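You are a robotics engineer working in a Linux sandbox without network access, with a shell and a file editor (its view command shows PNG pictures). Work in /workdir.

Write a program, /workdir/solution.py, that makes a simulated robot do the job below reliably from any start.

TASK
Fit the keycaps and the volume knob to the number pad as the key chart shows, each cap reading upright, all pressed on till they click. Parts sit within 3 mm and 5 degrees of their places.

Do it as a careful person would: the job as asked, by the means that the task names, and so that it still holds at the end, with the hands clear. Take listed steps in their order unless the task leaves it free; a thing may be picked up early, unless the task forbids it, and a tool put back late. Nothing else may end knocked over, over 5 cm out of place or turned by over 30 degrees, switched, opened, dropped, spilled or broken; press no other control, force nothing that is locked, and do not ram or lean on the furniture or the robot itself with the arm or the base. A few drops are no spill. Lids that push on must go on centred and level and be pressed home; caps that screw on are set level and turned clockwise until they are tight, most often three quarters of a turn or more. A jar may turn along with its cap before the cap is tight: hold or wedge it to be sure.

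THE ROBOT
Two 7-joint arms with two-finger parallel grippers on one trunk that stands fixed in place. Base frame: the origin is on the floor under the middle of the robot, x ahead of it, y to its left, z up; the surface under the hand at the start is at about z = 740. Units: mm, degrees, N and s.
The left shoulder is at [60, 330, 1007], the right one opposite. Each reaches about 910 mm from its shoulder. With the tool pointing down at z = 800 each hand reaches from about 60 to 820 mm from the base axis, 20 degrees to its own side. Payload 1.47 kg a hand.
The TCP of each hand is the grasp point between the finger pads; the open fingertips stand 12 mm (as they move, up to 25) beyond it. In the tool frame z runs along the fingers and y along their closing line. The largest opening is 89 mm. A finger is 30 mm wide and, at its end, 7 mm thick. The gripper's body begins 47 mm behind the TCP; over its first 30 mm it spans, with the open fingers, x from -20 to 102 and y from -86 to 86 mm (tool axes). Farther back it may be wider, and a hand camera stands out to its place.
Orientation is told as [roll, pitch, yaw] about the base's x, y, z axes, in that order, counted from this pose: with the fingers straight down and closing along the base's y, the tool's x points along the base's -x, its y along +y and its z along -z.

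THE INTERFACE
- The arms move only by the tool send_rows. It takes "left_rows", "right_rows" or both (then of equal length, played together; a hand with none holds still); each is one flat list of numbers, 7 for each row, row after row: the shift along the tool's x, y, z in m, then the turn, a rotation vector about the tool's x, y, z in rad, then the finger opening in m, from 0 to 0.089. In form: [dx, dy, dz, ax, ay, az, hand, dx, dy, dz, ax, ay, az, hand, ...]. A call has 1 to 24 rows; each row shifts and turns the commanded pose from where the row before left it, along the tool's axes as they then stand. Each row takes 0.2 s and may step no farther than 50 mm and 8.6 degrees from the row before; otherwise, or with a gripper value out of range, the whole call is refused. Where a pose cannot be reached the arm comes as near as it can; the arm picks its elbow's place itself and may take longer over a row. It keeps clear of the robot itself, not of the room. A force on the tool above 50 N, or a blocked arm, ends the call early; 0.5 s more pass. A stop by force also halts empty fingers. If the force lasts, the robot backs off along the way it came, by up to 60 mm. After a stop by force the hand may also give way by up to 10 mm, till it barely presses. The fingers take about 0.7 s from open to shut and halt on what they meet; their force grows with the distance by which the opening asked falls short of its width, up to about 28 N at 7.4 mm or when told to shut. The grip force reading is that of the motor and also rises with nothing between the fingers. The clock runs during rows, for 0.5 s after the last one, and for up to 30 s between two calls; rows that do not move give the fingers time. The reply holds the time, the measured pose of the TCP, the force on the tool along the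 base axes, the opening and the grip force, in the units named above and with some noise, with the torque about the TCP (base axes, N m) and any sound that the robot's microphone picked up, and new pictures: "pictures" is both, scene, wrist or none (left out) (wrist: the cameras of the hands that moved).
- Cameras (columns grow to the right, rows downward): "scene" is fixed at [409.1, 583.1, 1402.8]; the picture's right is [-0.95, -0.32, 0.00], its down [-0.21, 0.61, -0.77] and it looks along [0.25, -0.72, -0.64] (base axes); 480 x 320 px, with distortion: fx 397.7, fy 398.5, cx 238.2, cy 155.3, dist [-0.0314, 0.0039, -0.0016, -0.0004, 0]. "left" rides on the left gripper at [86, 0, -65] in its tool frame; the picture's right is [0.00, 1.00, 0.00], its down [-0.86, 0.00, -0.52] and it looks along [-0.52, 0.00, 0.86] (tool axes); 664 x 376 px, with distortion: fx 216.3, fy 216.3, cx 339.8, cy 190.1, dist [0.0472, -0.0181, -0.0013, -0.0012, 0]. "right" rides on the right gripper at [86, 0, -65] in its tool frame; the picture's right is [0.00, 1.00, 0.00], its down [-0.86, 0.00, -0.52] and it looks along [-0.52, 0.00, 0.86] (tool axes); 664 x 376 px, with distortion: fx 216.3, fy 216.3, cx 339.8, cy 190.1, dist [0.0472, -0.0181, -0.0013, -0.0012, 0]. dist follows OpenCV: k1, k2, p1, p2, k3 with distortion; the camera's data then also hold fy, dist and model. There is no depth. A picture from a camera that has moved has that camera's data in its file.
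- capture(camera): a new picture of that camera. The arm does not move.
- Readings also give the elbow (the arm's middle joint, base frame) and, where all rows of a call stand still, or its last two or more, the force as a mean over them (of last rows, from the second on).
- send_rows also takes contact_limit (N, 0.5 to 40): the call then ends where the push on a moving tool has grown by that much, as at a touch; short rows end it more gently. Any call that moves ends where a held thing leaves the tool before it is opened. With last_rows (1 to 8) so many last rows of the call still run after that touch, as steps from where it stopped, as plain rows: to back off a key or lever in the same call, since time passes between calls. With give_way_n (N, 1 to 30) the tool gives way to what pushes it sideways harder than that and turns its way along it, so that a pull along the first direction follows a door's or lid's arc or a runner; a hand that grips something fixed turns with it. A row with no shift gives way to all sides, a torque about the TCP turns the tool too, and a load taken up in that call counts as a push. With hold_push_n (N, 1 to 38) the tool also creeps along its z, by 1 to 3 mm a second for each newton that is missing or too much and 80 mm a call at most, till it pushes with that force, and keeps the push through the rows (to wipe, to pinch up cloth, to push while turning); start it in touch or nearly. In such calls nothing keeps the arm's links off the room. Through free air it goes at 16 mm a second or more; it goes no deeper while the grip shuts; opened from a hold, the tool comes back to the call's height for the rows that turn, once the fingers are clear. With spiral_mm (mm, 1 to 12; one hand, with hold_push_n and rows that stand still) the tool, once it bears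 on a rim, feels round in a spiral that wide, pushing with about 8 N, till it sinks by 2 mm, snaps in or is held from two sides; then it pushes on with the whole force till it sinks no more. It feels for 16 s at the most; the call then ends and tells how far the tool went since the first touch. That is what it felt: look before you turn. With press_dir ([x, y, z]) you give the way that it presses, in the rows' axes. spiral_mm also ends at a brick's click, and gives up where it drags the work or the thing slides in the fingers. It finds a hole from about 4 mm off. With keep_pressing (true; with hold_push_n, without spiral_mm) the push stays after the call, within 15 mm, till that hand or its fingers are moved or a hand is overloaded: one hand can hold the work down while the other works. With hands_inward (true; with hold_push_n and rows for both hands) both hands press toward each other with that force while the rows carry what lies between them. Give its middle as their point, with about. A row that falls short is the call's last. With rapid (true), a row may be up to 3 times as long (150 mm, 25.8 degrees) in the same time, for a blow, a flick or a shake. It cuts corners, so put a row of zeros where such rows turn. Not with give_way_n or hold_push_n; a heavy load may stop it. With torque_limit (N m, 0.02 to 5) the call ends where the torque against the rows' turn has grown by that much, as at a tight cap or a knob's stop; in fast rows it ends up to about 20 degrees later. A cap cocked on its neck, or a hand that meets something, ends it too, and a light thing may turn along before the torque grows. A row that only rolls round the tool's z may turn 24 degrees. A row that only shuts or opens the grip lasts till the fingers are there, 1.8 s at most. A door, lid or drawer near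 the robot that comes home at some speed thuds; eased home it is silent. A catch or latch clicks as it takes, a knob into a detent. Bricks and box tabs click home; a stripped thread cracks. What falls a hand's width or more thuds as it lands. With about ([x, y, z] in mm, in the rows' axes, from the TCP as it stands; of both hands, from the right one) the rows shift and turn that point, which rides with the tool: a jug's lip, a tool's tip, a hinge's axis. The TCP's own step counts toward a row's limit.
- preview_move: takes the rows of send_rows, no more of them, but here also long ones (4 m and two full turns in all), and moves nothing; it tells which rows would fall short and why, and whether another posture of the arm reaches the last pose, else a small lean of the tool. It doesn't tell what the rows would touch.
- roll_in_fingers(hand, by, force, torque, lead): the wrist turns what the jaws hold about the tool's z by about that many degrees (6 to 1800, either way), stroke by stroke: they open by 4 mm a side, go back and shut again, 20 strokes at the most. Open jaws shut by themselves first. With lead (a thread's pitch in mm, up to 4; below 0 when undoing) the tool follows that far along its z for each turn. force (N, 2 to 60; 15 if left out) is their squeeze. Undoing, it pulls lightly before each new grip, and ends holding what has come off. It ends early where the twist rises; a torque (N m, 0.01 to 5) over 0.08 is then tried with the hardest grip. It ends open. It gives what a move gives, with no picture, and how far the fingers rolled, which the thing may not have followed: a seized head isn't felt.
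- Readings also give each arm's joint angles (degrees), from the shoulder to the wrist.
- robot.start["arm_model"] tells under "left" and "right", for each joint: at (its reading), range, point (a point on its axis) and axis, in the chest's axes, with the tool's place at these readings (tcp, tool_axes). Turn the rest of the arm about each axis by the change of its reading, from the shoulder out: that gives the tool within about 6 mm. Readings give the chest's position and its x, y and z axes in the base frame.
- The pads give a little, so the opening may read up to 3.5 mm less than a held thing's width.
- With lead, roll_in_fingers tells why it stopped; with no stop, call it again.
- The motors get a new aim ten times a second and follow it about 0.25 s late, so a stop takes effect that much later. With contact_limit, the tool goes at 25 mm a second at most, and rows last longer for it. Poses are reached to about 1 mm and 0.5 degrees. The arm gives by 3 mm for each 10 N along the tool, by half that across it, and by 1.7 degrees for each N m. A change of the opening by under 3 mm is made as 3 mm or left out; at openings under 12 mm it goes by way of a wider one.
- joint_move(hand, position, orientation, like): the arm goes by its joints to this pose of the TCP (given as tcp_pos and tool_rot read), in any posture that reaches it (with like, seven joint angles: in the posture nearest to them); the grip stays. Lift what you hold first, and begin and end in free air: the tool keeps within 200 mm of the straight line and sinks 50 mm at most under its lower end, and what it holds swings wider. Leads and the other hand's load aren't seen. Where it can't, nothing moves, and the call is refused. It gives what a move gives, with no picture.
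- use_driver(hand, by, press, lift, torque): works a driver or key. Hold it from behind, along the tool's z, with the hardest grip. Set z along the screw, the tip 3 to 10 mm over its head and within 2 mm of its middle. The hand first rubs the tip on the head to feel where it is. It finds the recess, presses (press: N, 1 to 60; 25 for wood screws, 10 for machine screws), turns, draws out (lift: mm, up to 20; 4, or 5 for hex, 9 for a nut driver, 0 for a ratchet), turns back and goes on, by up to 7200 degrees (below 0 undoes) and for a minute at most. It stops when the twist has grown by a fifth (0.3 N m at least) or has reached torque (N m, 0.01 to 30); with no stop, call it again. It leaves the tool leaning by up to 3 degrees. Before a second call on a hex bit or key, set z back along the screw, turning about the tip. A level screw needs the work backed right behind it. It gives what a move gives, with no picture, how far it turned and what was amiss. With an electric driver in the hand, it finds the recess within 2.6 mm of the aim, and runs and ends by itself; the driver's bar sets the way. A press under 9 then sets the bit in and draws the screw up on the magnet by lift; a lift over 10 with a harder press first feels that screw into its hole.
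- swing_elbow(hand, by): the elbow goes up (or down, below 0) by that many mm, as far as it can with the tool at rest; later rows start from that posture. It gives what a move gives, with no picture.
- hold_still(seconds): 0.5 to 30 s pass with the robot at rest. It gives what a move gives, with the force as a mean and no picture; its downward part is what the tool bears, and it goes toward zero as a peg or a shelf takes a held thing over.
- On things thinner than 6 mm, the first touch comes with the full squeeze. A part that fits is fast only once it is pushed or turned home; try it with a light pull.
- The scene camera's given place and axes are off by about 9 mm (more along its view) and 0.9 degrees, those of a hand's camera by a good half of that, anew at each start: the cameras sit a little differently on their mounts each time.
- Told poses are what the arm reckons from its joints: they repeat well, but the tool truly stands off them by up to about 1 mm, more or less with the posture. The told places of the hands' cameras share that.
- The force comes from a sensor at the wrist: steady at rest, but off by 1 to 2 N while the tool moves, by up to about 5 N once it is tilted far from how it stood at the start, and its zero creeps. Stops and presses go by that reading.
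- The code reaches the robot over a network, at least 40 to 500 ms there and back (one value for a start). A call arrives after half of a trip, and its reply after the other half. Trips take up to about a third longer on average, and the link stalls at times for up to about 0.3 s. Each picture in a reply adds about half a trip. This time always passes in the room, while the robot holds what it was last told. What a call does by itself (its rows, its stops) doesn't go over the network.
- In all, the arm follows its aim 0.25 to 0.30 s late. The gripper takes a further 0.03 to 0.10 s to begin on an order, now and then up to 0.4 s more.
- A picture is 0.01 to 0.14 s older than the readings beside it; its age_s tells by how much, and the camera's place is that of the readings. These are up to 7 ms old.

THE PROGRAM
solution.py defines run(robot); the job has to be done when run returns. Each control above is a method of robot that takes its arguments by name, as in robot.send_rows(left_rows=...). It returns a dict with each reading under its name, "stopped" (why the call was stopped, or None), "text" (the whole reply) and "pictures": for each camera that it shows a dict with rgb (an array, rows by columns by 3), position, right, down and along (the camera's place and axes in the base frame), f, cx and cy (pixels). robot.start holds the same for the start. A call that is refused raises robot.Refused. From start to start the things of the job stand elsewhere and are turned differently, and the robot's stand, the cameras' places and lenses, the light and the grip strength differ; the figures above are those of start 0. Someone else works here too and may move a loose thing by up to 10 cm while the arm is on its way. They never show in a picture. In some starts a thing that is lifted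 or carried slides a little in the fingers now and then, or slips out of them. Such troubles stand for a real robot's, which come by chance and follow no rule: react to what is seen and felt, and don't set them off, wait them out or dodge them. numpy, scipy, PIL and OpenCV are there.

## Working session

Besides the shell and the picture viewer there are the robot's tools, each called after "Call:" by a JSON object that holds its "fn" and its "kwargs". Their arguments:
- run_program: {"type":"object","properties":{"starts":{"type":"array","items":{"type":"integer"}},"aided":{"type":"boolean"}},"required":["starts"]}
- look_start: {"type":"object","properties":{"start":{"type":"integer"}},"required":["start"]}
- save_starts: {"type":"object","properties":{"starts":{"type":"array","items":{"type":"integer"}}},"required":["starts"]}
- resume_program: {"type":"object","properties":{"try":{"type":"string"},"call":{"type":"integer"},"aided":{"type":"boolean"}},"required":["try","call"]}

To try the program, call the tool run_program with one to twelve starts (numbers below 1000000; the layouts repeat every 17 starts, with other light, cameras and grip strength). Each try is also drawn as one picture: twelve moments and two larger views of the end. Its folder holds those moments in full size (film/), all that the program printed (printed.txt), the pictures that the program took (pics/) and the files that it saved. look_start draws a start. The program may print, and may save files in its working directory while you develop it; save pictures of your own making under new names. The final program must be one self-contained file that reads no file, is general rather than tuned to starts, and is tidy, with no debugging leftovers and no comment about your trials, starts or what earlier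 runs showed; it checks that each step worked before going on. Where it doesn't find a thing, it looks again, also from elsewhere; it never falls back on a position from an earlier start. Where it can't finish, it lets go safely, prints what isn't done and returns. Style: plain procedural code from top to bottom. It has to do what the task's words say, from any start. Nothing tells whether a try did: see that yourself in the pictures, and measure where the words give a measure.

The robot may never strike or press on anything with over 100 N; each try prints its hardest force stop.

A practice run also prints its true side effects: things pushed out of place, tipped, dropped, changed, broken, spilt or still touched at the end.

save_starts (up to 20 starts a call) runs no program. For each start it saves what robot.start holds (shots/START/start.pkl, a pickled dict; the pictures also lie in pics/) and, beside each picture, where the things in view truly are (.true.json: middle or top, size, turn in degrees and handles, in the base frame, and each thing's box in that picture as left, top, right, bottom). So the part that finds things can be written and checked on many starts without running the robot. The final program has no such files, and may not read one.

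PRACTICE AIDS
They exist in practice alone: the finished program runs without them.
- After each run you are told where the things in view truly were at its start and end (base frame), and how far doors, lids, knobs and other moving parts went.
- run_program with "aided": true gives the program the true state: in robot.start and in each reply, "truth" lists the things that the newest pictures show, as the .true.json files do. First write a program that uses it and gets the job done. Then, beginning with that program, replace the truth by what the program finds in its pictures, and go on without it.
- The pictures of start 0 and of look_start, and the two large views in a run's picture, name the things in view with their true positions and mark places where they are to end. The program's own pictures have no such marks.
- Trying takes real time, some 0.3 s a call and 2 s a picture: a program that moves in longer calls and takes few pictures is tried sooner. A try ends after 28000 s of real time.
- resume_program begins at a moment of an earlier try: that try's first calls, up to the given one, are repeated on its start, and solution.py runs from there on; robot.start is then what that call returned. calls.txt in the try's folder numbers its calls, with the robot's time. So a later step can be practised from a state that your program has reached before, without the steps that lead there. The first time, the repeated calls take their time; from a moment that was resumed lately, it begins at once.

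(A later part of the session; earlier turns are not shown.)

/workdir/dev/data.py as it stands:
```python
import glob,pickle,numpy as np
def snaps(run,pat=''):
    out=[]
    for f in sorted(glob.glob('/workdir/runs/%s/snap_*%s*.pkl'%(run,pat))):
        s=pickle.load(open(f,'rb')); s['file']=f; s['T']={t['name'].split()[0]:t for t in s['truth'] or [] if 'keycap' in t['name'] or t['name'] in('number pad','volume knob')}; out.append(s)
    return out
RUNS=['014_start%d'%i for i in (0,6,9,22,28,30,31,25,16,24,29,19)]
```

```bash
cd /workdir && ls runs | tail -12 && ls dev && cat dev/lib.py && grep -n -E "^ *[0-9.]+ +(>|!!|\*\*|=search|=track|=find_stray)" runs/018_start10/log.txt | cut -c1-170 | sed -n 1,90p
```

```text
014_start9
015_start0
015_start18
015_start21
016_start18
017_start0
017_start6
017_start9
018_start1
018_start10
018_start16
018_start19
base0.py
base1.py
cam.py
common.py
data.py
ex1.py
ex10.py
ex2.py
ex3.py
ex4.py
ex5.py
ex6.py
ex7.py
ex8.py
ex9.py
fit1.py
lib.py
match.py
mkdrop.sh
mont.py
motion0.py
mounts0.pkl
mounts1.pkl
mounts2.pkl
rect.py
rep.py
res.py
show.sh
snapm.py
t1.py
t2.py
t3.py
t4.py
tp1.py
tp2.py
tp3.py
tp4.py
tp5.py
tp6.py
u1.py
u2.py
u3.py
u4.py
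u5.py
u6.py
v1.py
v2.py
v3.py
w1.py
w2.py
w3.py
w4.py
w5.py
w6.py
x10.pkl
import sys,pickle,glob,time,re; sys.path.insert(0,'/workdir/dev')
from data import *
exec(open('/workdir/src/a_head.py').read().replace('@SHEET@',open('/workdir/src/sheet.txt').read())+''.join(open('/workdir/src/%s.py'%f).read() for f in('b_motion','c_vision','d_job')))
np.set_printoptions(precision=1,suppress=True,linewidth=200)
NM=dict(zip('seven eight nine minus four five six plus one two three enter zero point volume'.split(),PLACES)); MN={v:k for k,v in NM.items()}
def fresh():
    W.mount={h:np.zeros(6) for h in SIDES}; W.table=740.; W.table_blue={}; W.pad=None; W.fitted=set(); W.unpressed=set(); W.leads=[]; W.dead_ends=[]
    W.free=np.zeros(CELLS.shape[:2],bool); W.chart_foot=np.full(len(YS),700.)
def blue(S):
    for h in SIDES:
        L=[tints(s['pic'])[:CLEAR_ROWS,:,0] for s in S if s['hand']==h]
        if L: W.table_blue[h]=np.percentile(L,85)
def load(run,n):
    s=pickle.load(open('/workdir/runs/%s/snap_%03d.pkl'%(run,n),'rb')); fresh(); vars(W).update(s['W']); W.reading=s['last']
    s['T']={t['name'].split()[0]:t for t in s['truth'] or []}
    return s,(develop(s['hand'],s['pic']) if s['hand'] in W.table_blue else None)
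def pics(run,after):
    out=[];n=None
    for l in open('/workdir/runs/%s/log.txt'%run):
        m=re.search(r'pic (\d+)',l)
        if m: n=int(m[1])
        if after in l: out.append(n)
    return out
def load_ov(run,n):
    s,v=load(run,n); track_pad(v,1); v.pad=W.pad; keep=dict(vars(W))
    h,yaw,pad,m=s['ov']; o=develop(h,pickle.load(open('/workdir/runs/%s/snap_%03d.pkl'%(run,m),'rb'))['pic']); o.pad=pad
    return s,v,o
1:   0.0  >survey
2:   0.0    >park right
10:  14.9    >park left
12:  19.8    >straighten_arm right [ 590. -386.  930.] -90.00
21:  31.1    =search_label [594.8 369.7] 230 -> (0.55,[494.  454.7 -87.9])
22:  31.1    =search_label [591.8 209. ] 230 -> (0.57,[566.  214.3  -1.5])
23:  31.1    =search_label [592.1  49.4] 230 -> (0.63,[ 498.5   -8.6 -175.9])
24:  31.1    =search_label [ 587.5 -370.5] 230 -> (0.60,[ 663.1 -491.1 -179.8])
25:  31.1    =search_label [ 587.7 -209.2] 230 -> (0.77,[ 482.5 -105.2   94.3])
26:  31.1    =search_label [586.9 -49.1] 230 -> (0.93,[ 481.7 -105.5   94.3])
28:  31.1  >feel_table right
34:  51.7  >calibrate right
58:  72.2  >park right
61:  82.2  >feel_table left
67:  94.2  >calibrate left
87: 114.9  >find_pad left
90: 118.6    =track_pad 1 -> True
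93: 118.6  >overview left 286.76
96: 120.8    =track_pad 1 -> True
99: 120.8  >follow_lead
104: 123.5    >pick <name=- hand=left turn=180 yaw=241.91 lean=0 width=15.30 serves=True offset=[0. 0. 0.] cost=0.39> <name=- top=[487.9  -3.6 751.6] yaw=61.91 rise=-0.43
116: 134.2    >put_on
117: 134.2      ** DROP - [-25.9  49.3]
121: 140.8      !! RuntimeError('dropped on purpose') 
122: 140.8  >press -
125: 142.7    =track_pad 1 -> False
127: 142.7    >find_pad left
130: 144.7      =track_pad 1 -> False
132: 144.7      =search_label [ 485.8 -105.2   94.3] 180 -> (0.61,[ 565.6 -237.   108.8])
135: 148.1      =search_label [ 485.8 -105.2   94.3] 180 -> (0.47,[ 485.5 -105.5   94.6])
140: 162.8      =track_pad 1 -> False
142: 162.8      =search_label [ 485.8 -105.2   94.3] 180 -> (0.64,[ 485.4 -104.8   95.2])
146: 171.9      =search_label [ 485.8 -105.2   94.3] 180 -> (0.57,[597.4 -93.7  94.3])
149: 177.8      =track_pad 1 -> False
151: 177.8      =search_label [ 485.8 -105.2   94.3] 180 -> (0.62,[ 407.7 -245.9   49. ])
152: 177.8      !! RuntimeError('the pad is not where it was') 
153: 177.8  >survey
161: 192.1    >park left
169: 205.0    =search_label [534.2 371.3] 230 -> (0.52,[ 521.6  591.1 -100.4])
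170: 205.0    =search_label [534.5 210.8] 230 -> (0.68,[426.6 313.5 179.8])
171: 205.0    =search_label [532.5  51.8] 230 -> (0.61,[ 540.7 -101.4    4. ])
172: 205.0    =search_label [ 528.4 -368.7] 230 -> (0.55,[ 664.9 -491.7 -179.7])
173: 205.0    =search_label [ 526.9 -209.4] 230 -> (0.56,[ 501.4 -132.2  -86. ])
174: 205.0    =search_label [527.2 -49.6] 230 -> (0.65,[ 539.5 -101.7    3.7])
175: 205.0    !! RuntimeError('the pad is not in view') 
176: 205.0  >survey
177: 205.0    >park right
185: 226.5    >park left
193: 240.2    =search_label [639.1 371.9] 230 -> (0.55,[528.3 569.9 -81.3])
194: 240.2    =search_label [639.2 211.5] 230 -> (0.66,[588.8 217.2  -0.3])
195: 240.2    =search_label [639.7  51.3] 230 -> (0.66,[ 501.5   -8.  -175.6])
196: 240.2    =search_label [ 628.2 -368.4] 230 -> (0.57,[ 720.3 -499.3  -90. ])
197: 240.2    =search_label [ 630.9 -208.8] 230 -> (0.63,[ 814.2 -195.   -90.6])
198: 240.2    =search_label [630.2 -49.6] 230 -> (0.66,[ 539.9 -102.     3.9])
199: 240.2    !! RuntimeError('the pad is not in view') 
200: 240.2  >survey
201: 240.2    >park right
209: 261.2    >park left
217: 274.1    =search_label [497.8 370.8] 230 -> (0.54,[403.9 245.2  -0.4])
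218: 274.1    =search_label [497.4 210.7] 230 -> (0.60,[413.9 217.2   0.1])
219: 274.1    =search_label [497.1  50.7] 230 -> (0.56,[ 531.5 -102.1    4. ])
220: 274.1    =search_label [ 492.  -368.7] 230 -> (0.54,[ 663.8 -491.5 -179.6])
221: 274.1    =search_label [ 491.1 -209. ] 230 -> (0.67,[ 594.2 -428.8   -0.1])
222: 274.1    =search_label [491.4 -49. ] 230 -> (0.60,[ 502.5 -104.2    4.1])
223: 274.1    !! RuntimeError('the pad is not in view') 
224: 274.1  >park right
```

```bash
cd /workdir && grep -n -E "^ *[0-9.]+ +(>rescue|>take_stray|!!|\*\*|=find_stray|TRUE)" runs/018_start19/log.txt | cut -c1-220 | grep -n -A40 "DROP 7" | head -60; grep -n "no part to be read" runs/018_start19/log.txt | head -3
```

```text
36:404: 502.2      ** DROP 7 [-15.2  34.8]
37-409: 513.3      !! RuntimeError('dropped on purpose') 
38-416: 515.5       TRUE 7 c[667.0, 56.0, 761.0] yaw-20 tilt0 z[755.0, 767.0] off[12.5 16. ] dyaw0 pad[675.0, 18.0] -20
39-417: 515.5    >rescue 7
40-425: 521.4         TRUE 7 c[667.0, 56.0, 761.0] yaw-20 tilt0 z[755.0, 767.0] off[12.5 16. ] dyaw0 pad[675.0, 18.0] -20
41-426: 521.4      =find_stray view -> <centre=[721.2  54.6] length=21.50 width=20.50 yaw=160.23>
42-427: 521.4         TRUE 7 c[667.0, 56.0, 761.0] yaw-20 tilt0 z[755.0, 767.0] off[12.5 16. ] dyaw0 pad[675.0, 18.0] -20
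43-428: 521.4      >take_stray 7 <centre=[720.4  55.1] length=21.50 width=20.50 yaw=160.23> view
44-433: 534.6        !! RuntimeError('the fingers missed the 7') 
45-441: 538.5       TRUE 7 c[667.0, 56.0, 761.0] yaw-20 tilt0 z[755.0, 767.0] off[12.5 16. ] dyaw0 pad[675.0, 18.0] -20
46-442: 538.5    >rescue 7
47-450: 544.0         TRUE 7 c[667.0, 56.0, 761.0] yaw-20 tilt0 z[755.0, 767.0] off[12.5 16. ] dyaw0 pad[675.0, 18.0] -20
48-451: 544.0      =find_stray view -> <centre=[721.5  54.3] length=21.21 width=21.21 yaw=25.27>
49-452: 544.0         TRUE 7 c[667.0, 56.0, 761.0] yaw-20 tilt0 z[755.0, 767.0] off[12.5 16. ] dyaw0 pad[675.0, 18.0] -20
50-453: 544.0      >take_stray 7 <centre=[720.7  54.8] length=21.21 width=21.21 yaw=25.27> view
51-459: 562.5        !! RuntimeError('the fingers missed the 7') 
52-467: 566.3       TRUE 7 c[667.0, 56.0, 761.0] yaw-20 tilt0 z[755.0, 767.0] off[12.5 16. ] dyaw0 pad[675.0, 18.0] -20
53-468: 566.3    >rescue 7
54-477: 577.5         TRUE 7 c[667.0, 56.0, 761.0] yaw-20 tilt0 z[755.0, 767.0] off[12.5 16. ] dyaw0 pad[675.0, 18.0] -20
55-478: 577.5      =find_stray view -> <centre=[721.2  54.9] length=21.50 width=20.50 yaw=160.29>
56-479: 577.5         TRUE 7 c[667.0, 56.0, 761.0] yaw-20 tilt0 z[755.0, 767.0] off[12.5 16. ] dyaw0 pad[675.0, 18.0] -20
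57-480: 577.5      >take_stray 7 <centre=[720.4  55.4] length=21.50 width=20.50 yaw=160.29> view
58-488: 599.9        !! RuntimeError('the fingers missed the 7') 
59-498: 612.4       TRUE 7 c[667.0, 56.0, 761.0] yaw-20 tilt0 z[755.0, 767.0] off[12.5 16. ] dyaw0 pad[675.0, 18.0] -20
60-499: 612.4    >rescue 7
61-508: 621.3         TRUE 7 c[667.0, 56.0, 761.0] yaw-20 tilt0 z[755.0, 767.0] off[12.5 16. ] dyaw0 pad[675.0, 18.0] -20
62-509: 621.3      =find_stray view -> <centre=[721.5  54.6] length=21.00 width=20.50 yaw=160.24>
63-510: 621.3         TRUE 7 c[667.0, 56.0, 761.0] yaw-20 tilt0 z[755.0, 767.0] off[12.5 16. ] dyaw0 pad[675.0, 18.0] -20
64-511: 621.3      >take_stray 7 <centre=[720.7  55.1] length=21.00 width=20.50 yaw=160.24> view
65-520: 647.5        !! RuntimeError('the fingers missed the 7') 
66-534: 666.5       TRUE 7 c[667.0, 56.0, 761.0] yaw-20 tilt0 z[755.0, 767.0] off[13.1 16.3] dyaw-1 pad[675.0, 18.0] -19
67-535: 666.5    >rescue 7
68-544: 675.4         TRUE 7 c[667.0, 56.0, 761.0] yaw-20 tilt0 z[755.0, 767.0] off[13.1 16.3] dyaw-1 pad[675.0, 18.0] -19
69-545: 675.4      =find_stray view -> <centre=[721.3  54.6] length=21.00 width=20.50 yaw=160.31>
70-546: 675.4         TRUE 7 c[667.0, 56.0, 761.0] yaw-20 tilt0 z[755.0, 767.0] off[13.1 16.3] dyaw-1 pad[675.0, 18.0] -19
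71-547: 675.4      >take_stray 7 <centre=[720.5  55.1] length=21.00 width=20.50 yaw=160.31> view
72-552: 688.4        !! RuntimeError('the fingers missed the 7') 
73-560: 692.6       TRUE 7 c[667.0, 56.0, 761.0] yaw-20 tilt0 z[755.0, 767.0] off[12.5 16. ] dyaw0 pad[675.0, 18.0] -20
74-561: 692.6    >rescue 7
75-569: 698.1         TRUE 7 c[667.0, 56.0, 761.0] yaw-20 tilt0 z[755.0, 767.0] off[12.5 16. ] dyaw0 pad[675.0, 18.0] -20
76-570: 698.1      =find_stray view -> <centre=[721.4  54.7] length=21.50 width=20.50 yaw=160.30>
1105:1318.6      !! RuntimeError('there is no part to be read at [ 791. -237.]') 
1117:1324.2      !! RuntimeError('there is no part to be read at [ 791. -236.]') 
1129:1329.7      !! RuntimeError('there is no part to be read at [ 791. -237.]') 
```

```bash
cd /workdir && grep -n -E "^ *[0-9.]+ +(>press|>overview|!!|\*\*)" runs/018_start19/log.txt | cut -c1-200 | sed -n 1,45p; echo; grep -n -E "^ *[0-9.]+ +(>take_stray|!!|\*\*|=find_stray|TRUE 3)" runs/018_start1/log.txt | cut -c1-200 | grep -B6 -A6 missed | head -60
```

```text
100: 131.2  >overview left 261.97
133: 156.5      ** MISPLACE 5 [-0.8  1.1  0. ]
138: 163.9  >press 5
154: 182.6    >overview left 250.32
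164: 189.5    ** FORCEROLL knob
289: 373.4      ** DROP knob [16.6 58.3]
293: 380.8      !! RuntimeError('dropped on purpose') 
294: 380.8  >press knob
302: 383.3      >overview left 250.44
367: 457.3  >press knob
381: 477.0      ** HARD
384: 484.4      !! RuntimeError('the left hand was stopped: stopped in row 24 (left hand): the arm was blocked; the commanded pose is now the measured one') 
404: 502.2      ** DROP 7 [-15.2  34.8]
409: 513.3      !! RuntimeError('dropped on purpose') 
410: 513.3  >press 7
418: 515.5      >overview left 250.30
433: 534.6        !! RuntimeError('the fingers missed the 7') 
434: 534.6  >press 7
443: 538.5      >overview left 250.31
459: 562.5        !! RuntimeError('the fingers missed the 7') 
460: 562.5  >press 7
469: 566.3      >overview left 250.41
488: 599.9        !! RuntimeError('the fingers missed the 7') 
489: 599.9  >press 7
500: 612.4      >overview left 250.31
520: 647.5        !! RuntimeError('the fingers missed the 7') 
521: 647.5  >press 7
536: 666.5      >overview left 250.35
552: 688.4        !! RuntimeError('the fingers missed the 7') 
553: 688.4  >press 7
562: 692.6      >overview left 250.37
580: 720.3        !! RuntimeError('the fingers missed the 7') 
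581: 720.3  >press 7
592: 732.8      >overview left 250.36
608: 754.7        !! RuntimeError('the fingers missed the 7') 
609: 754.7  >press 7
618: 759.1      >overview left 250.40
633: 777.7        !! RuntimeError('the fingers missed the 7') 
634: 777.7  >press 7
643: 781.7      >overview left 250.35
661: 809.1        !! RuntimeError('the fingers missed the 7') 
662: 809.1  >press 7
673: 821.4      >overview left 250.64
689: 843.8        !! RuntimeError('the fingers missed the 7') 
690: 843.8  >press 7

670: 646.1      !! RuntimeError('the left hand was stopped: stopped in row 8 (left hand): the held thing left the tool; the commanded pose is now the measured one') 
677: 649.2       TRUE 3 c[540.0, 46.0, 746.0] yaw-176 tilt0 z[740.0, 752.0] off[-139.6  144.2] dyaw142 pad[714.0, 45.0] 42
687: 651.4         TRUE 3 c[540.0, 46.0, 746.0] yaw-176 tilt0 z[740.0, 752.0] off[-139.6  144.2] dyaw142 pad[714.0, 45.0] 42
688: 651.4      =find_stray view -> <centre=[708.6   2.1] length=21.00 width=18.00 yaw=42.17>
690: 651.4         TRUE 3 c[540.0, 46.0, 746.0] yaw-176 tilt0 z[740.0, 752.0] off[-139.6  144.2] dyaw142 pad[714.0, 45.0] 42
691: 651.4      >take_stray 3 <centre=[710.4   3.6] length=21.00 width=18.00 yaw=42.17> view
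699: 673.2        !! RuntimeError('the fingers missed the 3') 
710: 689.4       TRUE 3 c[540.0, 46.0, 746.0] yaw-176 tilt0 z[740.0, 752.0] off[-139.6  144.2] dyaw142 pad[714.0, 45.0] 42
720: 694.3         TRUE 3 c[540.0, 46.0, 746.0] yaw-176 tilt0 z[740.0, 752.0] off[-139.6  144.2] dyaw142 pad[714.0, 45.0] 42
721: 694.3      =find_stray view -> <centre=[708.2   2.3] length=21.00 width=17.50 yaw=42.13>
723: 694.3         TRUE 3 c[540.0, 46.0, 746.0] yaw-176 tilt0 z[740.0, 752.0] off[-139.6  144.2] dyaw142 pad[714.0, 45.0] 42
724: 694.3      >take_stray 3 <centre=[710.1   3.8] length=21.00 width=17.50 yaw=42.13> view
731: 711.2        !! RuntimeError('the fingers missed the 3') 
741: 722.5       TRUE 3 c[540.0, 46.0, 746.0] yaw-176 tilt0 z[740.0, 752.0] off[-139.6  144.2] dyaw142 pad[714.0, 45.0] 42
751: 727.3         TRUE 3 c[540.0, 46.0, 746.0] yaw-176 tilt0 z[740.0, 752.0] off[-139.6  144.2] dyaw142 pad[714.0, 45.0] 42
752: 727.3      =find_stray view -> <centre=[708.5   2.3] length=21.00 width=18.50 yaw=42.23>
754: 727.3         TRUE 3 c[540.0, 46.0, 746.0] yaw-176 tilt0 z[740.0, 752.0] off[-139.6  144.2] dyaw142 pad[714.0, 45.0] 42
755: 727.3      >take_stray 3 <centre=[710.3   3.8] length=21.00 width=18.50 yaw=42.23> view
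761: 741.7        !! RuntimeError('the fingers missed the 3') 
769: 746.4       TRUE 3 c[540.0, 46.0, 746.0] yaw-176 tilt0 z[740.0, 752.0] off[-139.6  144.2] dyaw142 pad[714.0, 45.0] 42
779: 751.2         TRUE 3 c[540.0, 46.0, 746.0] yaw-176 tilt0 z[740.0, 752.0] off[-139.6  144.2] dyaw142 pad[714.0, 45.0] 42
780: 751.2      =find_stray view -> <centre=[708.4   2.1] length=21.00 width=18.50 yaw=42.16>
782: 751.2         TRUE 3 c[540.0, 46.0, 746.0] yaw-176 tilt0 z[740.0, 752.0] off[-139.6  144.2] dyaw142 pad[714.0, 45.0] 42
783: 751.2      >take_stray 3 <centre=[710.3   3.6] length=21.00 width=18.50 yaw=42.16> view
788: 761.8        !! RuntimeError('the fingers missed the 3') 
796: 765.0       TRUE 3 c[540.0, 46.0, 746.0] yaw-176 tilt0 z[740.0, 752.0] off[-139.6  144.2] dyaw142 pad[714.0, 45.0] 42
806: 768.7         TRUE 3 c[540.0, 46.0, 746.0] yaw-176 tilt0 z[740.0, 752.0] off[-139.6  144.2] dyaw142 pad[714.0, 45.0] 42
807: 768.7      =find_stray view -> <centre=[708.5   2. ] length=21.00 width=18.50 yaw=42.22>
809: 768.7         TRUE 3 c[540.0, 46.0, 746.0] yaw-176 tilt0 z[740.0, 752.0] off[-139.6  144.2] dyaw142 pad[714.0, 45.0] 42
810: 768.7      >take_stray 3 <centre=[710.4   3.6] length=21.00 width=18.50 yaw=42.22> view
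815: 778.5        !! RuntimeError('the fingers missed the 3') 
823: 782.1       TRUE 3 c[540.0, 46.0, 746.0] yaw-176 tilt0 z[740.0, 752.0] off[-139.6  144.2] dyaw142 pad[714.0, 45.0] 42
833: 784.2         TRUE 3 c[540.0, 46.0, 746.0] yaw-176 tilt0 z[740.0, 752.0] off[-139.6  144.2] dyaw142 pad[714.0, 45.0] 42
834: 784.2      =find_stray view -> <centre=[708.7   2.2] length=21.00 width=18.50 yaw=42.23>
836: 784.2         TRUE 3 c[540.0, 46.0, 746.0] yaw-176 tilt0 z[740.0, 752.0] off[-139.6  144.2] dyaw142 pad[714.0, 45.0] 42
837: 784.2      >take_stray 3 <centre=[710.6   3.7] length=21.00 width=18.50 yaw=42.23> view
843: 797.6        !! RuntimeError('the fingers missed the 3') 
851: 804.0       TRUE 3 c[540.0, 46.0, 746.0] yaw-176 tilt0 z[740.0, 752.0] off[-137.6  146.4] dyaw141 pad[714.0, 45.0] 43
861: 806.2         TRUE 3 c[540.0, 46.0, 746.0] yaw-176 tilt0 z[740.0, 752.0] off[-137.6  146.4] dyaw141 pad[714.0, 45.0] 43
862: 806.2      =find_stray view -> <centre=[709.3   2.5] length=21.00 width=18.50 yaw=42.46>
864: 806.2         TRUE 3 c[540.0, 46.0, 746.0] yaw-176 tilt0 z[740.0, 752.0] off[-137.6  146.4] dyaw141 pad[714.0, 45.0] 43
865: 806.2      >take_stray 3 <centre=[711.2   4.1] length=21.00 width=18.50 yaw=42.46> view
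870: 816.5        !! RuntimeError('the fingers missed the 3') 
878: 819.9       TRUE 3 c[540.0, 46.0, 746.0] yaw-176 tilt0 z[740.0, 752.0] off[-137.6  146.4] dyaw141 pad[714.0, 45.0] 43
888: 823.8         TRUE 3 c[540.0, 46.0, 746.0] yaw-176 tilt0 z[740.0, 752.0] off[-137.6  146.4] dyaw141 pad[714.0, 45.0] 43
889: 823.8      =find_stray view -> <centre=[709.2   2.4] length=21.00 width=18.50 yaw=42.47>
891: 823.8         TRUE 3 c[540.0, 46.0, 746.0] yaw-176 tilt0 z[740.0, 752.0] off[-137.6  146.4] dyaw141 pad[714.0, 45.0] 43
892: 823.8      >take_stray 3 <centre=[711.    3.9] length=21.00 width=18.50 yaw=42.47> view
898: 837.2        !! RuntimeError('the fingers missed the 3') 
906: 843.5       TRUE 3 c[540.0, 46.0, 746.0] yaw-176 tilt0 z[740.0, 752.0] off[-137.6  146.4] dyaw141 pad[714.0, 45.0] 43
916: 845.7         TRUE 3 c[540.0, 46.0, 746.0] yaw-176 tilt0 z[740.0, 752.0] off[-137.6  146.4] dyaw141 pad[714.0, 45.0] 43
917: 845.7      =find_stray view -> <centre=[709.2   2.7] length=21.00 width=18.50 yaw=42.44>
919: 845.7         TRUE 3 c[540.0, 46.0, 746.0] yaw-176 tilt0 z[740.0, 752.0] off[-137.6  146.4] dyaw141 pad[714.0, 45.0] 43
920: 845.7      >take_stray 3 <centre=[711.    4.2] length=21.00 width=18.50 yaw=42.44> view
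925: 855.5        !! RuntimeError('the fingers missed the 3') 
933: 859.1       TRUE 3 c[540.0, 46.0, 746.0] yaw-176 tilt0 z[740.0, 752.0] off[-137.6  146.4] dyaw141 pad[714.0, 45.0] 43
943: 861.2         TRUE 3 c[540.0, 46.0, 746.0] yaw-176 tilt0 z[740.0, 752.0] off[-137.6  146.4] dyaw141 pad[714.0, 45.0] 43
944: 861.2      =find_stray view -> <centre=[709.4   2.1] length=21.00 width=18.00 yaw=42.47>
946: 861.2         TRUE 3 c[540.0, 46.0, 746.0] yaw-176 tilt0 z[740.0, 752.0] off[-137.6  146.4] dyaw141 pad[714.0, 45.0] 43
947: 861.2      >take_stray 3 <centre=[711.2   3.6] length=21.00 width=18.00 yaw=42.47> view
```

```bash
cd /workdir && sed -n 1090,1120p runs/018_start19/log.txt | cut -c1-220; cat dev/snapm.py
```

```text
1303.2        #677 r [423.6, -28.4, 788.6] [0.0, 23.9, -89.9] F [0.0, 0.2, 0.8] w 17.2 J [-6, 18, 41, 139, 30, 16, -85]  ['stops so far: 1']
1305.9        #678 r [423.6, -28.3, 782.4] [0.1, 23.9, -89.9] F [0.3, -0.3, 1.2] w 17.2 J [-5, 19, 41, 139, 30, 15, -85] STOP stopped in row 7 (right hand): the force on the tool changed by as much as was asked; the comm
1308.0        #679 r [423.6, -28.2, 782.4] [0.1, 23.9, -89.9] F [0.3, -0.3, 1.2] w 23.2 J [-5, 19, 41, 139, 30, 15, -85]  ['stops so far: 1']
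1309.7        #680 r [423.5, -28.9, 820.6] [0.1, 23.9, -89.9] F [0.4, -0.1, 0.7] w 23.2 J [-8, 12, 43, 138, 32, 22, -85]  ['stops so far: 1']
1311.3  >follow_lead
1311.3    #682 r [750.9, -288.7, 815.7] [-0.1, 0.0, -120.1] F [0.3, 0.1, 1.1] w 23.2 J [0, 56, 7, 58, -6, 67, -54]  ['stops so far: 1']
1315.7    #683 pic 101
1315.7    =read_part <centre=[ 785.3 -256.6] length=76.21 width=21.51 yaw=140.44> -> None
1315.7    #685 r [746.8, -321.9, 824.4] [-0.1, 0.0, -120.1] F [0.3, -0.3, 1.0] w 23.2 J [-3, 54, 7, 60, -6, 66, -57]  ['stops so far: 1']
1318.6    #686 pic 102
1318.6    =outline arr137 [ 785.3 -256.6] -> <centre=[ 790.8 -236.6] length=57.00 width=28.00 yaw=0.00>
1318.6       TRUE 7 c[667.0, 54.0, 761.0] yaw-19 tilt0 z[755.0, 767.0] off[14.  15.7] dyaw-1 pad[675.0, 17.0] -18
1318.6       TRUE Del c[499.0, -38.0, 746.0] yaw-108 tilt180 z[740.0, 752.0] off[-161.4  -57.7] dyaw-90 pad[675.0, 17.0] -18
1318.6       TRUE 3 c[424.0, -27.0, 748.0] yaw-91 tilt97 z[739.0, 757.0] off[-236.1  -92.4] dyaw-73 pad[675.0, 17.0] -18
1318.6    >roll_over view <centre=[ 790.8 -236.6] length=57.00 width=28.00 yaw=0.00>
1318.6      !! RuntimeError('there is no part to be read at [ 791. -237.]') 
1318.6  >follow_lead
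1318.6    #688 r [744.9, -284.5, 816.3] [-0.1, 0.0, -120.1] F [0.4, -0.2, 1.0] w 23.2 J [0, 54, 7, 61, -6, 65, -54]  ['stops so far: 1']
1321.2    #689 pic 103
1321.2    =read_part <centre=[ 785.1 -256.2] length=74.94 width=21.04 yaw=140.44> -> None
1321.2    #691 r [747.2, -321.9, 824.8] [-0.1, 0.0, -120.1] F [0.3, 0.1, 1.0] w 23.2 J [-3, 54, 7, 60, -6, 66, -57]  ['stops so far: 1']
1324.2    #692 pic 104
1324.2    =outline arr137 [ 785.1 -256.2] -> <centre=[ 790.9 -236.4] length=56.50 width=28.50 yaw=0.00>
1324.2       TRUE 7 c[667.0, 54.0, 761.0] yaw-19 tilt0 z[755.0, 767.0] off[14.  15.7] dyaw-1 pad[675.0, 17.0] -18
1324.2       TRUE Del c[499.0, -38.0, 746.0] yaw-108 tilt180 z[740.0, 752.0] off[-161.4  -57.7] dyaw-90 pad[675.0, 17.0] -18
1324.2       TRUE 3 c[424.0, -27.0, 748.0] yaw-91 tilt97 z[739.0, 757.0] off[-236.1  -92.4] dyaw-73 pad[675.0, 17.0] -18
1324.2    >roll_over view <centre=[ 790.9 -236.4] length=56.50 width=28.50 yaw=0.00>
1324.2      !! RuntimeError('there is no part to be read at [ 791. -236.]') 
1324.2  >follow_lead
1324.2    #694 r [745.9, -284.1, 816.5] [-0.1, 0.0, -120.1] F [0.3, 0.1, 0.9] w 23.2 J [0, 54, 7, 61, -6, 66, -53]  ['stops so far: 1']
1326.8    #695 pic 105
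import sys,cv2,numpy as np,pickle
out,cols,sc=sys.argv[1],int(sys.argv[2]),float(sys.argv[3]); fs=sys.argv[4:]
crop=None; gam=0.7
while '=' in fs[0]:
    k,v=fs.pop(0).split('=')
    if k=='crop': crop=list(map(int,v.split(',')))
    if k=='gam': gam=float(v)
ims=[]
for f in fs:
    im=pickle.load(open(f,'rb'))['pic']['rgb'][...,::-1]
    if crop: im=im[crop[1]:crop[3],crop[0]:crop[2]]
    im=(255*(im/255.)**gam).astype(np.uint8)
    im=cv2.resize(im,None,fx=sc,fy=sc,interpolation=cv2.INTER_CUBIC)
    cv2.putText(im,f.split('/')[-1],(3,12),0,0.4,(0,255,255),1)
    ims.append(im)
while len(ims)%cols: ims.append(ims[0]*0)
cv2.imwrite(out,np.vstack([np.hstack(ims[i:i+cols]) for i in range(0,len(ims),cols)]))
```

```bash
cd /workdir && python dev/snapm.py v/a.png 2 1.0 runs/018_start19/snap_101.pkl runs/018_start19/snap_102.pkl && grep -n -E "^ *[0-9.]+ +(>take_stray|>roll|!!|\*\*|=outline|TRUE 1 )" runs/018_start16/log.txt | cut -c1-200 | grep -B4 -A2 "no part" | head -30; grep -n -B8 "no part" runs/018_start16/log.txt | grep pic | head
```

```text
330: 306.3         TRUE 1 c[667.0, 327.0, 746.0] yaw60 tilt180 z[740.0, 752.0] off[-29.4  -9.7] dyaw-174 pad[660.0, 255.0] -126
339: 311.8    =outline arr137 [668.3 330. ] -> <centre=[661.6 317.7] length=54.50 width=43.50 yaw=0.00>
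340: 311.8       TRUE 1 c[667.0, 327.0, 746.0] yaw60 tilt180 z[740.0, 752.0] off[-29.4  -9.7] dyaw-174 pad[660.0, 255.0] -126
341: 311.8    >roll_over view <centre=[661.6 317.7] length=54.50 width=43.50 yaw=0.00>
342: 311.8      !! RuntimeError('there is no part to be read at [662. 318.]') 
361: 323.3      ** DROP 9 [-31.   18.8]
365: 331.1      !! RuntimeError('dropped on purpose') 
--
387: 339.4      >take_stray 9 <centre=[686.  268.3] length=23.57 width=20.84 yaw=5.48> view
462: 411.5    =outline arr137 [667.4 329.1] -> <centre=[660.4 317.1] length=54.00 width=44.00 yaw=180.00>
463: 411.5       TRUE 1 c[667.0, 327.0, 746.0] yaw60 tilt180 z[740.0, 752.0] off[-29.2  -8. ] dyaw-175 pad[660.0, 256.0] -125
464: 411.5    >roll_over view <centre=[660.4 317.1] length=54.00 width=44.00 yaw=180.00>
465: 411.5      !! RuntimeError('there is no part to be read at [660. 317.]') 
607: 504.9    =outline arr137 [668.1 329.8] -> <centre=[660.9 317.6] length=53.50 width=43.50 yaw=0.00>
608: 504.9       TRUE 1 c[667.0, 327.0, 746.0] yaw60 tilt180 z[740.0, 752.0] off[-29.2  -8. ] dyaw-175 pad[660.0, 256.0] -125
609: 504.9    >roll_over view <centre=[660.9 317.6] length=53.50 width=43.50 yaw=0.00>
610: 504.9      !! RuntimeError('there is no part to be read at [661. 318.]') 
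687: 558.2    =outline arr137 [667.3 329. ] -> <centre=[660.3 317. ] length=54.00 width=44.00 yaw=180.00>
688: 558.2       TRUE 1 c[667.0, 327.0, 746.0] yaw60 tilt180 z[740.0, 752.0] off[-29.2  -8. ] dyaw-175 pad[660.0, 256.0] -125
689: 558.2    >roll_over view <centre=[660.3 317. ] length=54.00 width=44.00 yaw=180.00>
690: 558.2      !! RuntimeError('there is no part to be read at [660. 317.]') 
751: 605.2      ** HARD
781: 628.0      ** DROP 2 [ -4.4 -25.5]
--
834: 690.7      >take_stray 1 <centre=[478.3   5.6] length=19.92 width=16.90 yaw=15.95> view
911: 769.7    =outline arr137 [668.2 329.5] -> <centre=[662.  317.5] length=55.50 width=44.00 yaw=180.00>
912: 769.7       TRUE 1 c[667.0, 327.0, 746.0] yaw60 tilt180 z[740.0, 752.0] off[-29.2  -8. ] dyaw-175 pad[660.0, 256.0] -125
913: 769.7    >roll_over view <centre=[662.  317.5] length=55.50 width=44.00 yaw=180.00>
914: 769.7      !! RuntimeError('there is no part to be read at [662. 317.]') 
933: 782.6      ** DROP Del [-26.6 -19.6]
335- 310.1    #228 pic 049
338- 311.8    #231 pic 050
458- 409.9    #303 pic 063
461- 411.5    #306 pic 064
603- 503.2    #388 pic 083
606- 504.9    #391 pic 084
683- 556.6    #436 pic 094
686- 558.2    #439 pic 095
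907- 768.0    #582 pic 118
910- 769.7    #585 pic 119
```

View /workdir/v/a.png

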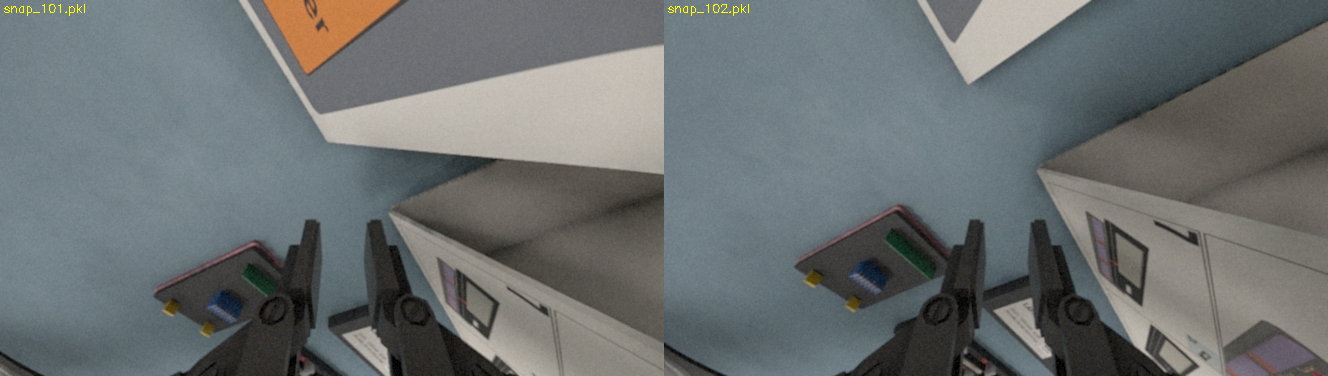

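```bash
cd /workdir && grep -n -E "missed|left the tool" runs/018_start16/log.txt | cut -c1-120; L=$(grep -n -E "missed the knob" runs/018_start16/log.txt | head -1 | cut -d: -f1); sed -n "$((L-14)),$((L+50))p" runs/018_start16/log.txt | cut -c1-230 | sed 's/J \[[^]]*\]//'
```

```text
1861:1791.4        !! RuntimeError('the fingers missed the knob') 
1863:1791.4    #1266 l [601.3, 212.4, 802.7] [0.2, 0.0, 29.5] F [-0.5, 0.0, 0.1] w 0.0 J [-18, 33, 34, 107, -24, 48, -12
1864:1792.3    !! RuntimeError('the left hand was stopped: stopped in row 3 (left hand): the held thing left the tool; t
1889:1814.2        !! RuntimeError('the fingers missed the knob') 
1891:1814.2    #1279 l [598.2, 209.9, 807.3] [0.1, 12.2, 29.7] F [0.3, -0.6, 0.6] w 0.0 J [-17, 38, 33, 97, -13, 60, -13
1892:1815.2    !! RuntimeError('the left hand was stopped: stopped in row 3 (left hand): the held thing left the tool; t
1917:1835.2        !! RuntimeError('the fingers missed the knob') 
1919:1835.2    #1292 l [597.5, 212.0, 805.7] [0.0, -11.9, -153.5] F [0.0, -0.6, 0.8] w 0.0 J [8, 33, 2, 97, 7, 60, 32] S
1920:1836.2    !! RuntimeError('the left hand was stopped: stopped in row 3 (left hand): the held thing left the tool; t
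1776.0        #1259 l [636.8, 268.6, 899.4] [0.0, 0.0, 146.2] F [0.0, -0.1, 0.1] w 0.0   
1778.1        #1260 pic 216
1778.1        =track_pad 1 -> True
1778.1           pad [ 658.   254.1 -123.8]
1778.1      =overview -> view
1778.1      =outline arr397 -> <centre=[610.  213.3] length=16.32 width=14.09 yaw=29.65>
1778.1         TRUE knob c[607.0, 213.0, 750.0] yaw121 tilt90 z[736.0, 764.0] off[ 29.2 -70.7] dyaw-115 pad[659.0, 253.0] -124
1778.1      =find_stray view -> <centre=[610.  213.3] length=16.32 width=14.09 yaw=29.65>
1778.1         TRUE knob c[607.0, 213.0, 750.0] yaw121 tilt90 z[736.0, 764.0] off[ 29.2 -70.7] dyaw-115 pad[659.0, 253.0] -124
1778.1      >take_stray knob <centre=[602.  212.8] length=16.32 width=14.09 yaw=29.65> view
1778.1        #1262 l [602.1, 212.9, 830.4] [0.2, 0.0, 29.5] F [0.1, -0.1, 0.1] w 19.9   
1783.8        #1263 l [601.6, 212.5, 798.8] [0.2, 0.0, 29.5] F [-0.1, -0.1, 0.2] w 19.9   
1786.6        #1264 l [602.1, 212.8, 780.4] [0.2, 0.0, 29.5] F [-0.3, -0.5, 0.0] w 19.9   
1789.8        #1265 l [603.2, 211.9, 783.8] [0.0, -0.3, 29.5] F [-0.1, -0.8, 4.7] w 0.0   
1791.4        !! RuntimeError('the fingers missed the knob') 
1791.4  >press knob
1791.4    #1266 l [601.3, 212.4, 802.7] [0.2, 0.0, 29.5] F [-0.5, 0.0, 0.1] w 0.0  STOP stopped in row 3 (left hand): the held thing left the tool; the commanded pose is now the measured one 
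1792.3    !! RuntimeError('the left hand was stopped: stopped in row 3 (left hand): the held thing left the tool; the commanded pose is now the measured one') 
1792.3  >press knob
1792.3    #1267 l [601.6, 212.1, 816.2] [0.2, 0.0, 29.5] F [-0.2, -0.2, 0.0] w 0.0   
1793.3    #1269 l [716.1, 246.5, 833.7] [0.2, 0.0, 29.5] F [-0.2, -0.1, 0.0] w 0.0   
1795.3    #1270 pic 217
1795.3    =track_pad 1 -> True
1795.3       pad [ 657.7  253.8 -123.7]
1795.3    =read_again knob [680.9 198.6 770. ] -123.75 -> None
1795.3       TRUE knob c[607.0, 213.0, 750.0] yaw120 tilt90 z[736.0, 764.0] off[ 29.2 -70.7] dyaw-116 pad[659.0, 253.0] -124
1795.3    >rescue knob
1795.3      >overview left 146.21
1795.3        #1272 l [636.2, 268.3, 899.2] [-0.1, 0.2, 146.0] F [0.0, -0.2, 0.0] w 0.0   
1801.0        #1273 pic 218
1801.0        =track_pad 1 -> True
1801.0           pad [ 657.7  254.  -123.8]
1801.0      =overview -> view
1801.0      =outline arr397 -> <centre=[609.8 212.5] length=16.55 width=13.64 yaw=29.64>
1801.0         TRUE knob c[607.0, 213.0, 750.0] yaw120 tilt90 z[736.0, 764.0] off[ 29.2 -70.7] dyaw-116 pad[659.0, 253.0] -124
1801.0      =find_stray view -> <centre=[609.8 212.5] length=16.55 width=13.64 yaw=29.64>
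1801.0         TRUE knob c[607.0, 213.0, 750.0] yaw120 tilt90 z[736.0, 764.0] off[ 29.2 -70.7] dyaw-116 pad[659.0, 253.0] -124
1801.0      >take_stray knob <centre=[601.9 212. ] length=16.55 width=13.64 yaw=29.64> view
1801.0        #1275 l [598.4, 210.2, 832.7] [-0.2, 11.9, 29.7] F [0.1, -0.7, 0.8] w 26.9   
1806.7        #1276 l [598.7, 210.0, 800.2] [0.2, 12.2, 29.7] F [0.0, -0.7, 0.7] w 26.9   
1809.4        #1277 l [598.8, 210.2, 781.9] [0.2, 12.2, 29.8] F [0.2, -0.7, 0.9] w 26.9   
1812.6        #1278 l [600.6, 210.1, 785.9] [0.0, 11.8, 29.8] F [-0.4, 0.3, 7.7] w 0.0   
1814.2        !! RuntimeError('the fingers missed the knob') 
1814.2  >press knob
1814.2    #1279 l [598.2, 209.9, 807.3] [0.1, 12.2, 29.7] F [0.3, -0.6, 0.6] w 0.0  STOP stopped in row 3 (left hand): the held thing left the tool; the commanded pose is now the measured one 
1815.2    !! RuntimeError('the left hand was stopped: stopped in row 3 (left hand): the held thing left the tool; the commanded pose is now the measured one') 
1815.2  >press knob
1815.2    #1280 l [598.4, 210.3, 819.0] [0.1, 12.1, 29.8] F [0.2, -0.6, 0.8] w 0.0   
1816.2    #1282 l [716.5, 246.7, 833.8] [-0.1, 0.0, 29.7] F [-0.1, 0.0, 0.1] w 0.0   
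1818.3    #1283 pic 219
1818.3    =track_pad 1 -> True
1818.3       pad [ 657.8  254.3 -123.8]
1818.3    =read_again knob [681.  199.1 770. ] -123.75 -> None
1818.3       TRUE knob c[605.0, 214.0, 750.0] yaw120 tilt90 z[736.0, 764.0] off[ 29.5 -73. ] dyaw-116 pad[659.0, 253.0] -124
1818.3    >rescue knob
1818.3      >overview left 146.20
1818.3        #1285 l [635.7, 268.4, 899.9] [0.0, 0.0, 146.2] F [-0.2, -0.4, 0.0] w 0.0   
1823.9        #1286 pic 220
1823.9        =track_pad 1 -> True
1823.9           pad [ 657.9  254.2 -123.8]
1823.9      =overview -> view
1823.9      =outline arr397 -> <centre=[608.4 214. ] length=16.62 width=14.20 yaw=26.44>
1823.9         TRUE knob c[605.0, 214.0, 750.0] yaw120 tilt90 z[736.0, 764.0] off[ 29.5 -73. ] dyaw-116 pad[659.0, 253.0] -124
1823.9      =find_stray view -> <centre=[608.4 214. ] length=16.62 width=14.20 yaw=26.44>
1823.9         TRUE knob c[605.0, 214.0, 750.0] yaw120 tilt90 z[736.0, 764.0] off[ 29.5 -73. ] dyaw-116 pad[659.0, 253.0] -124
```

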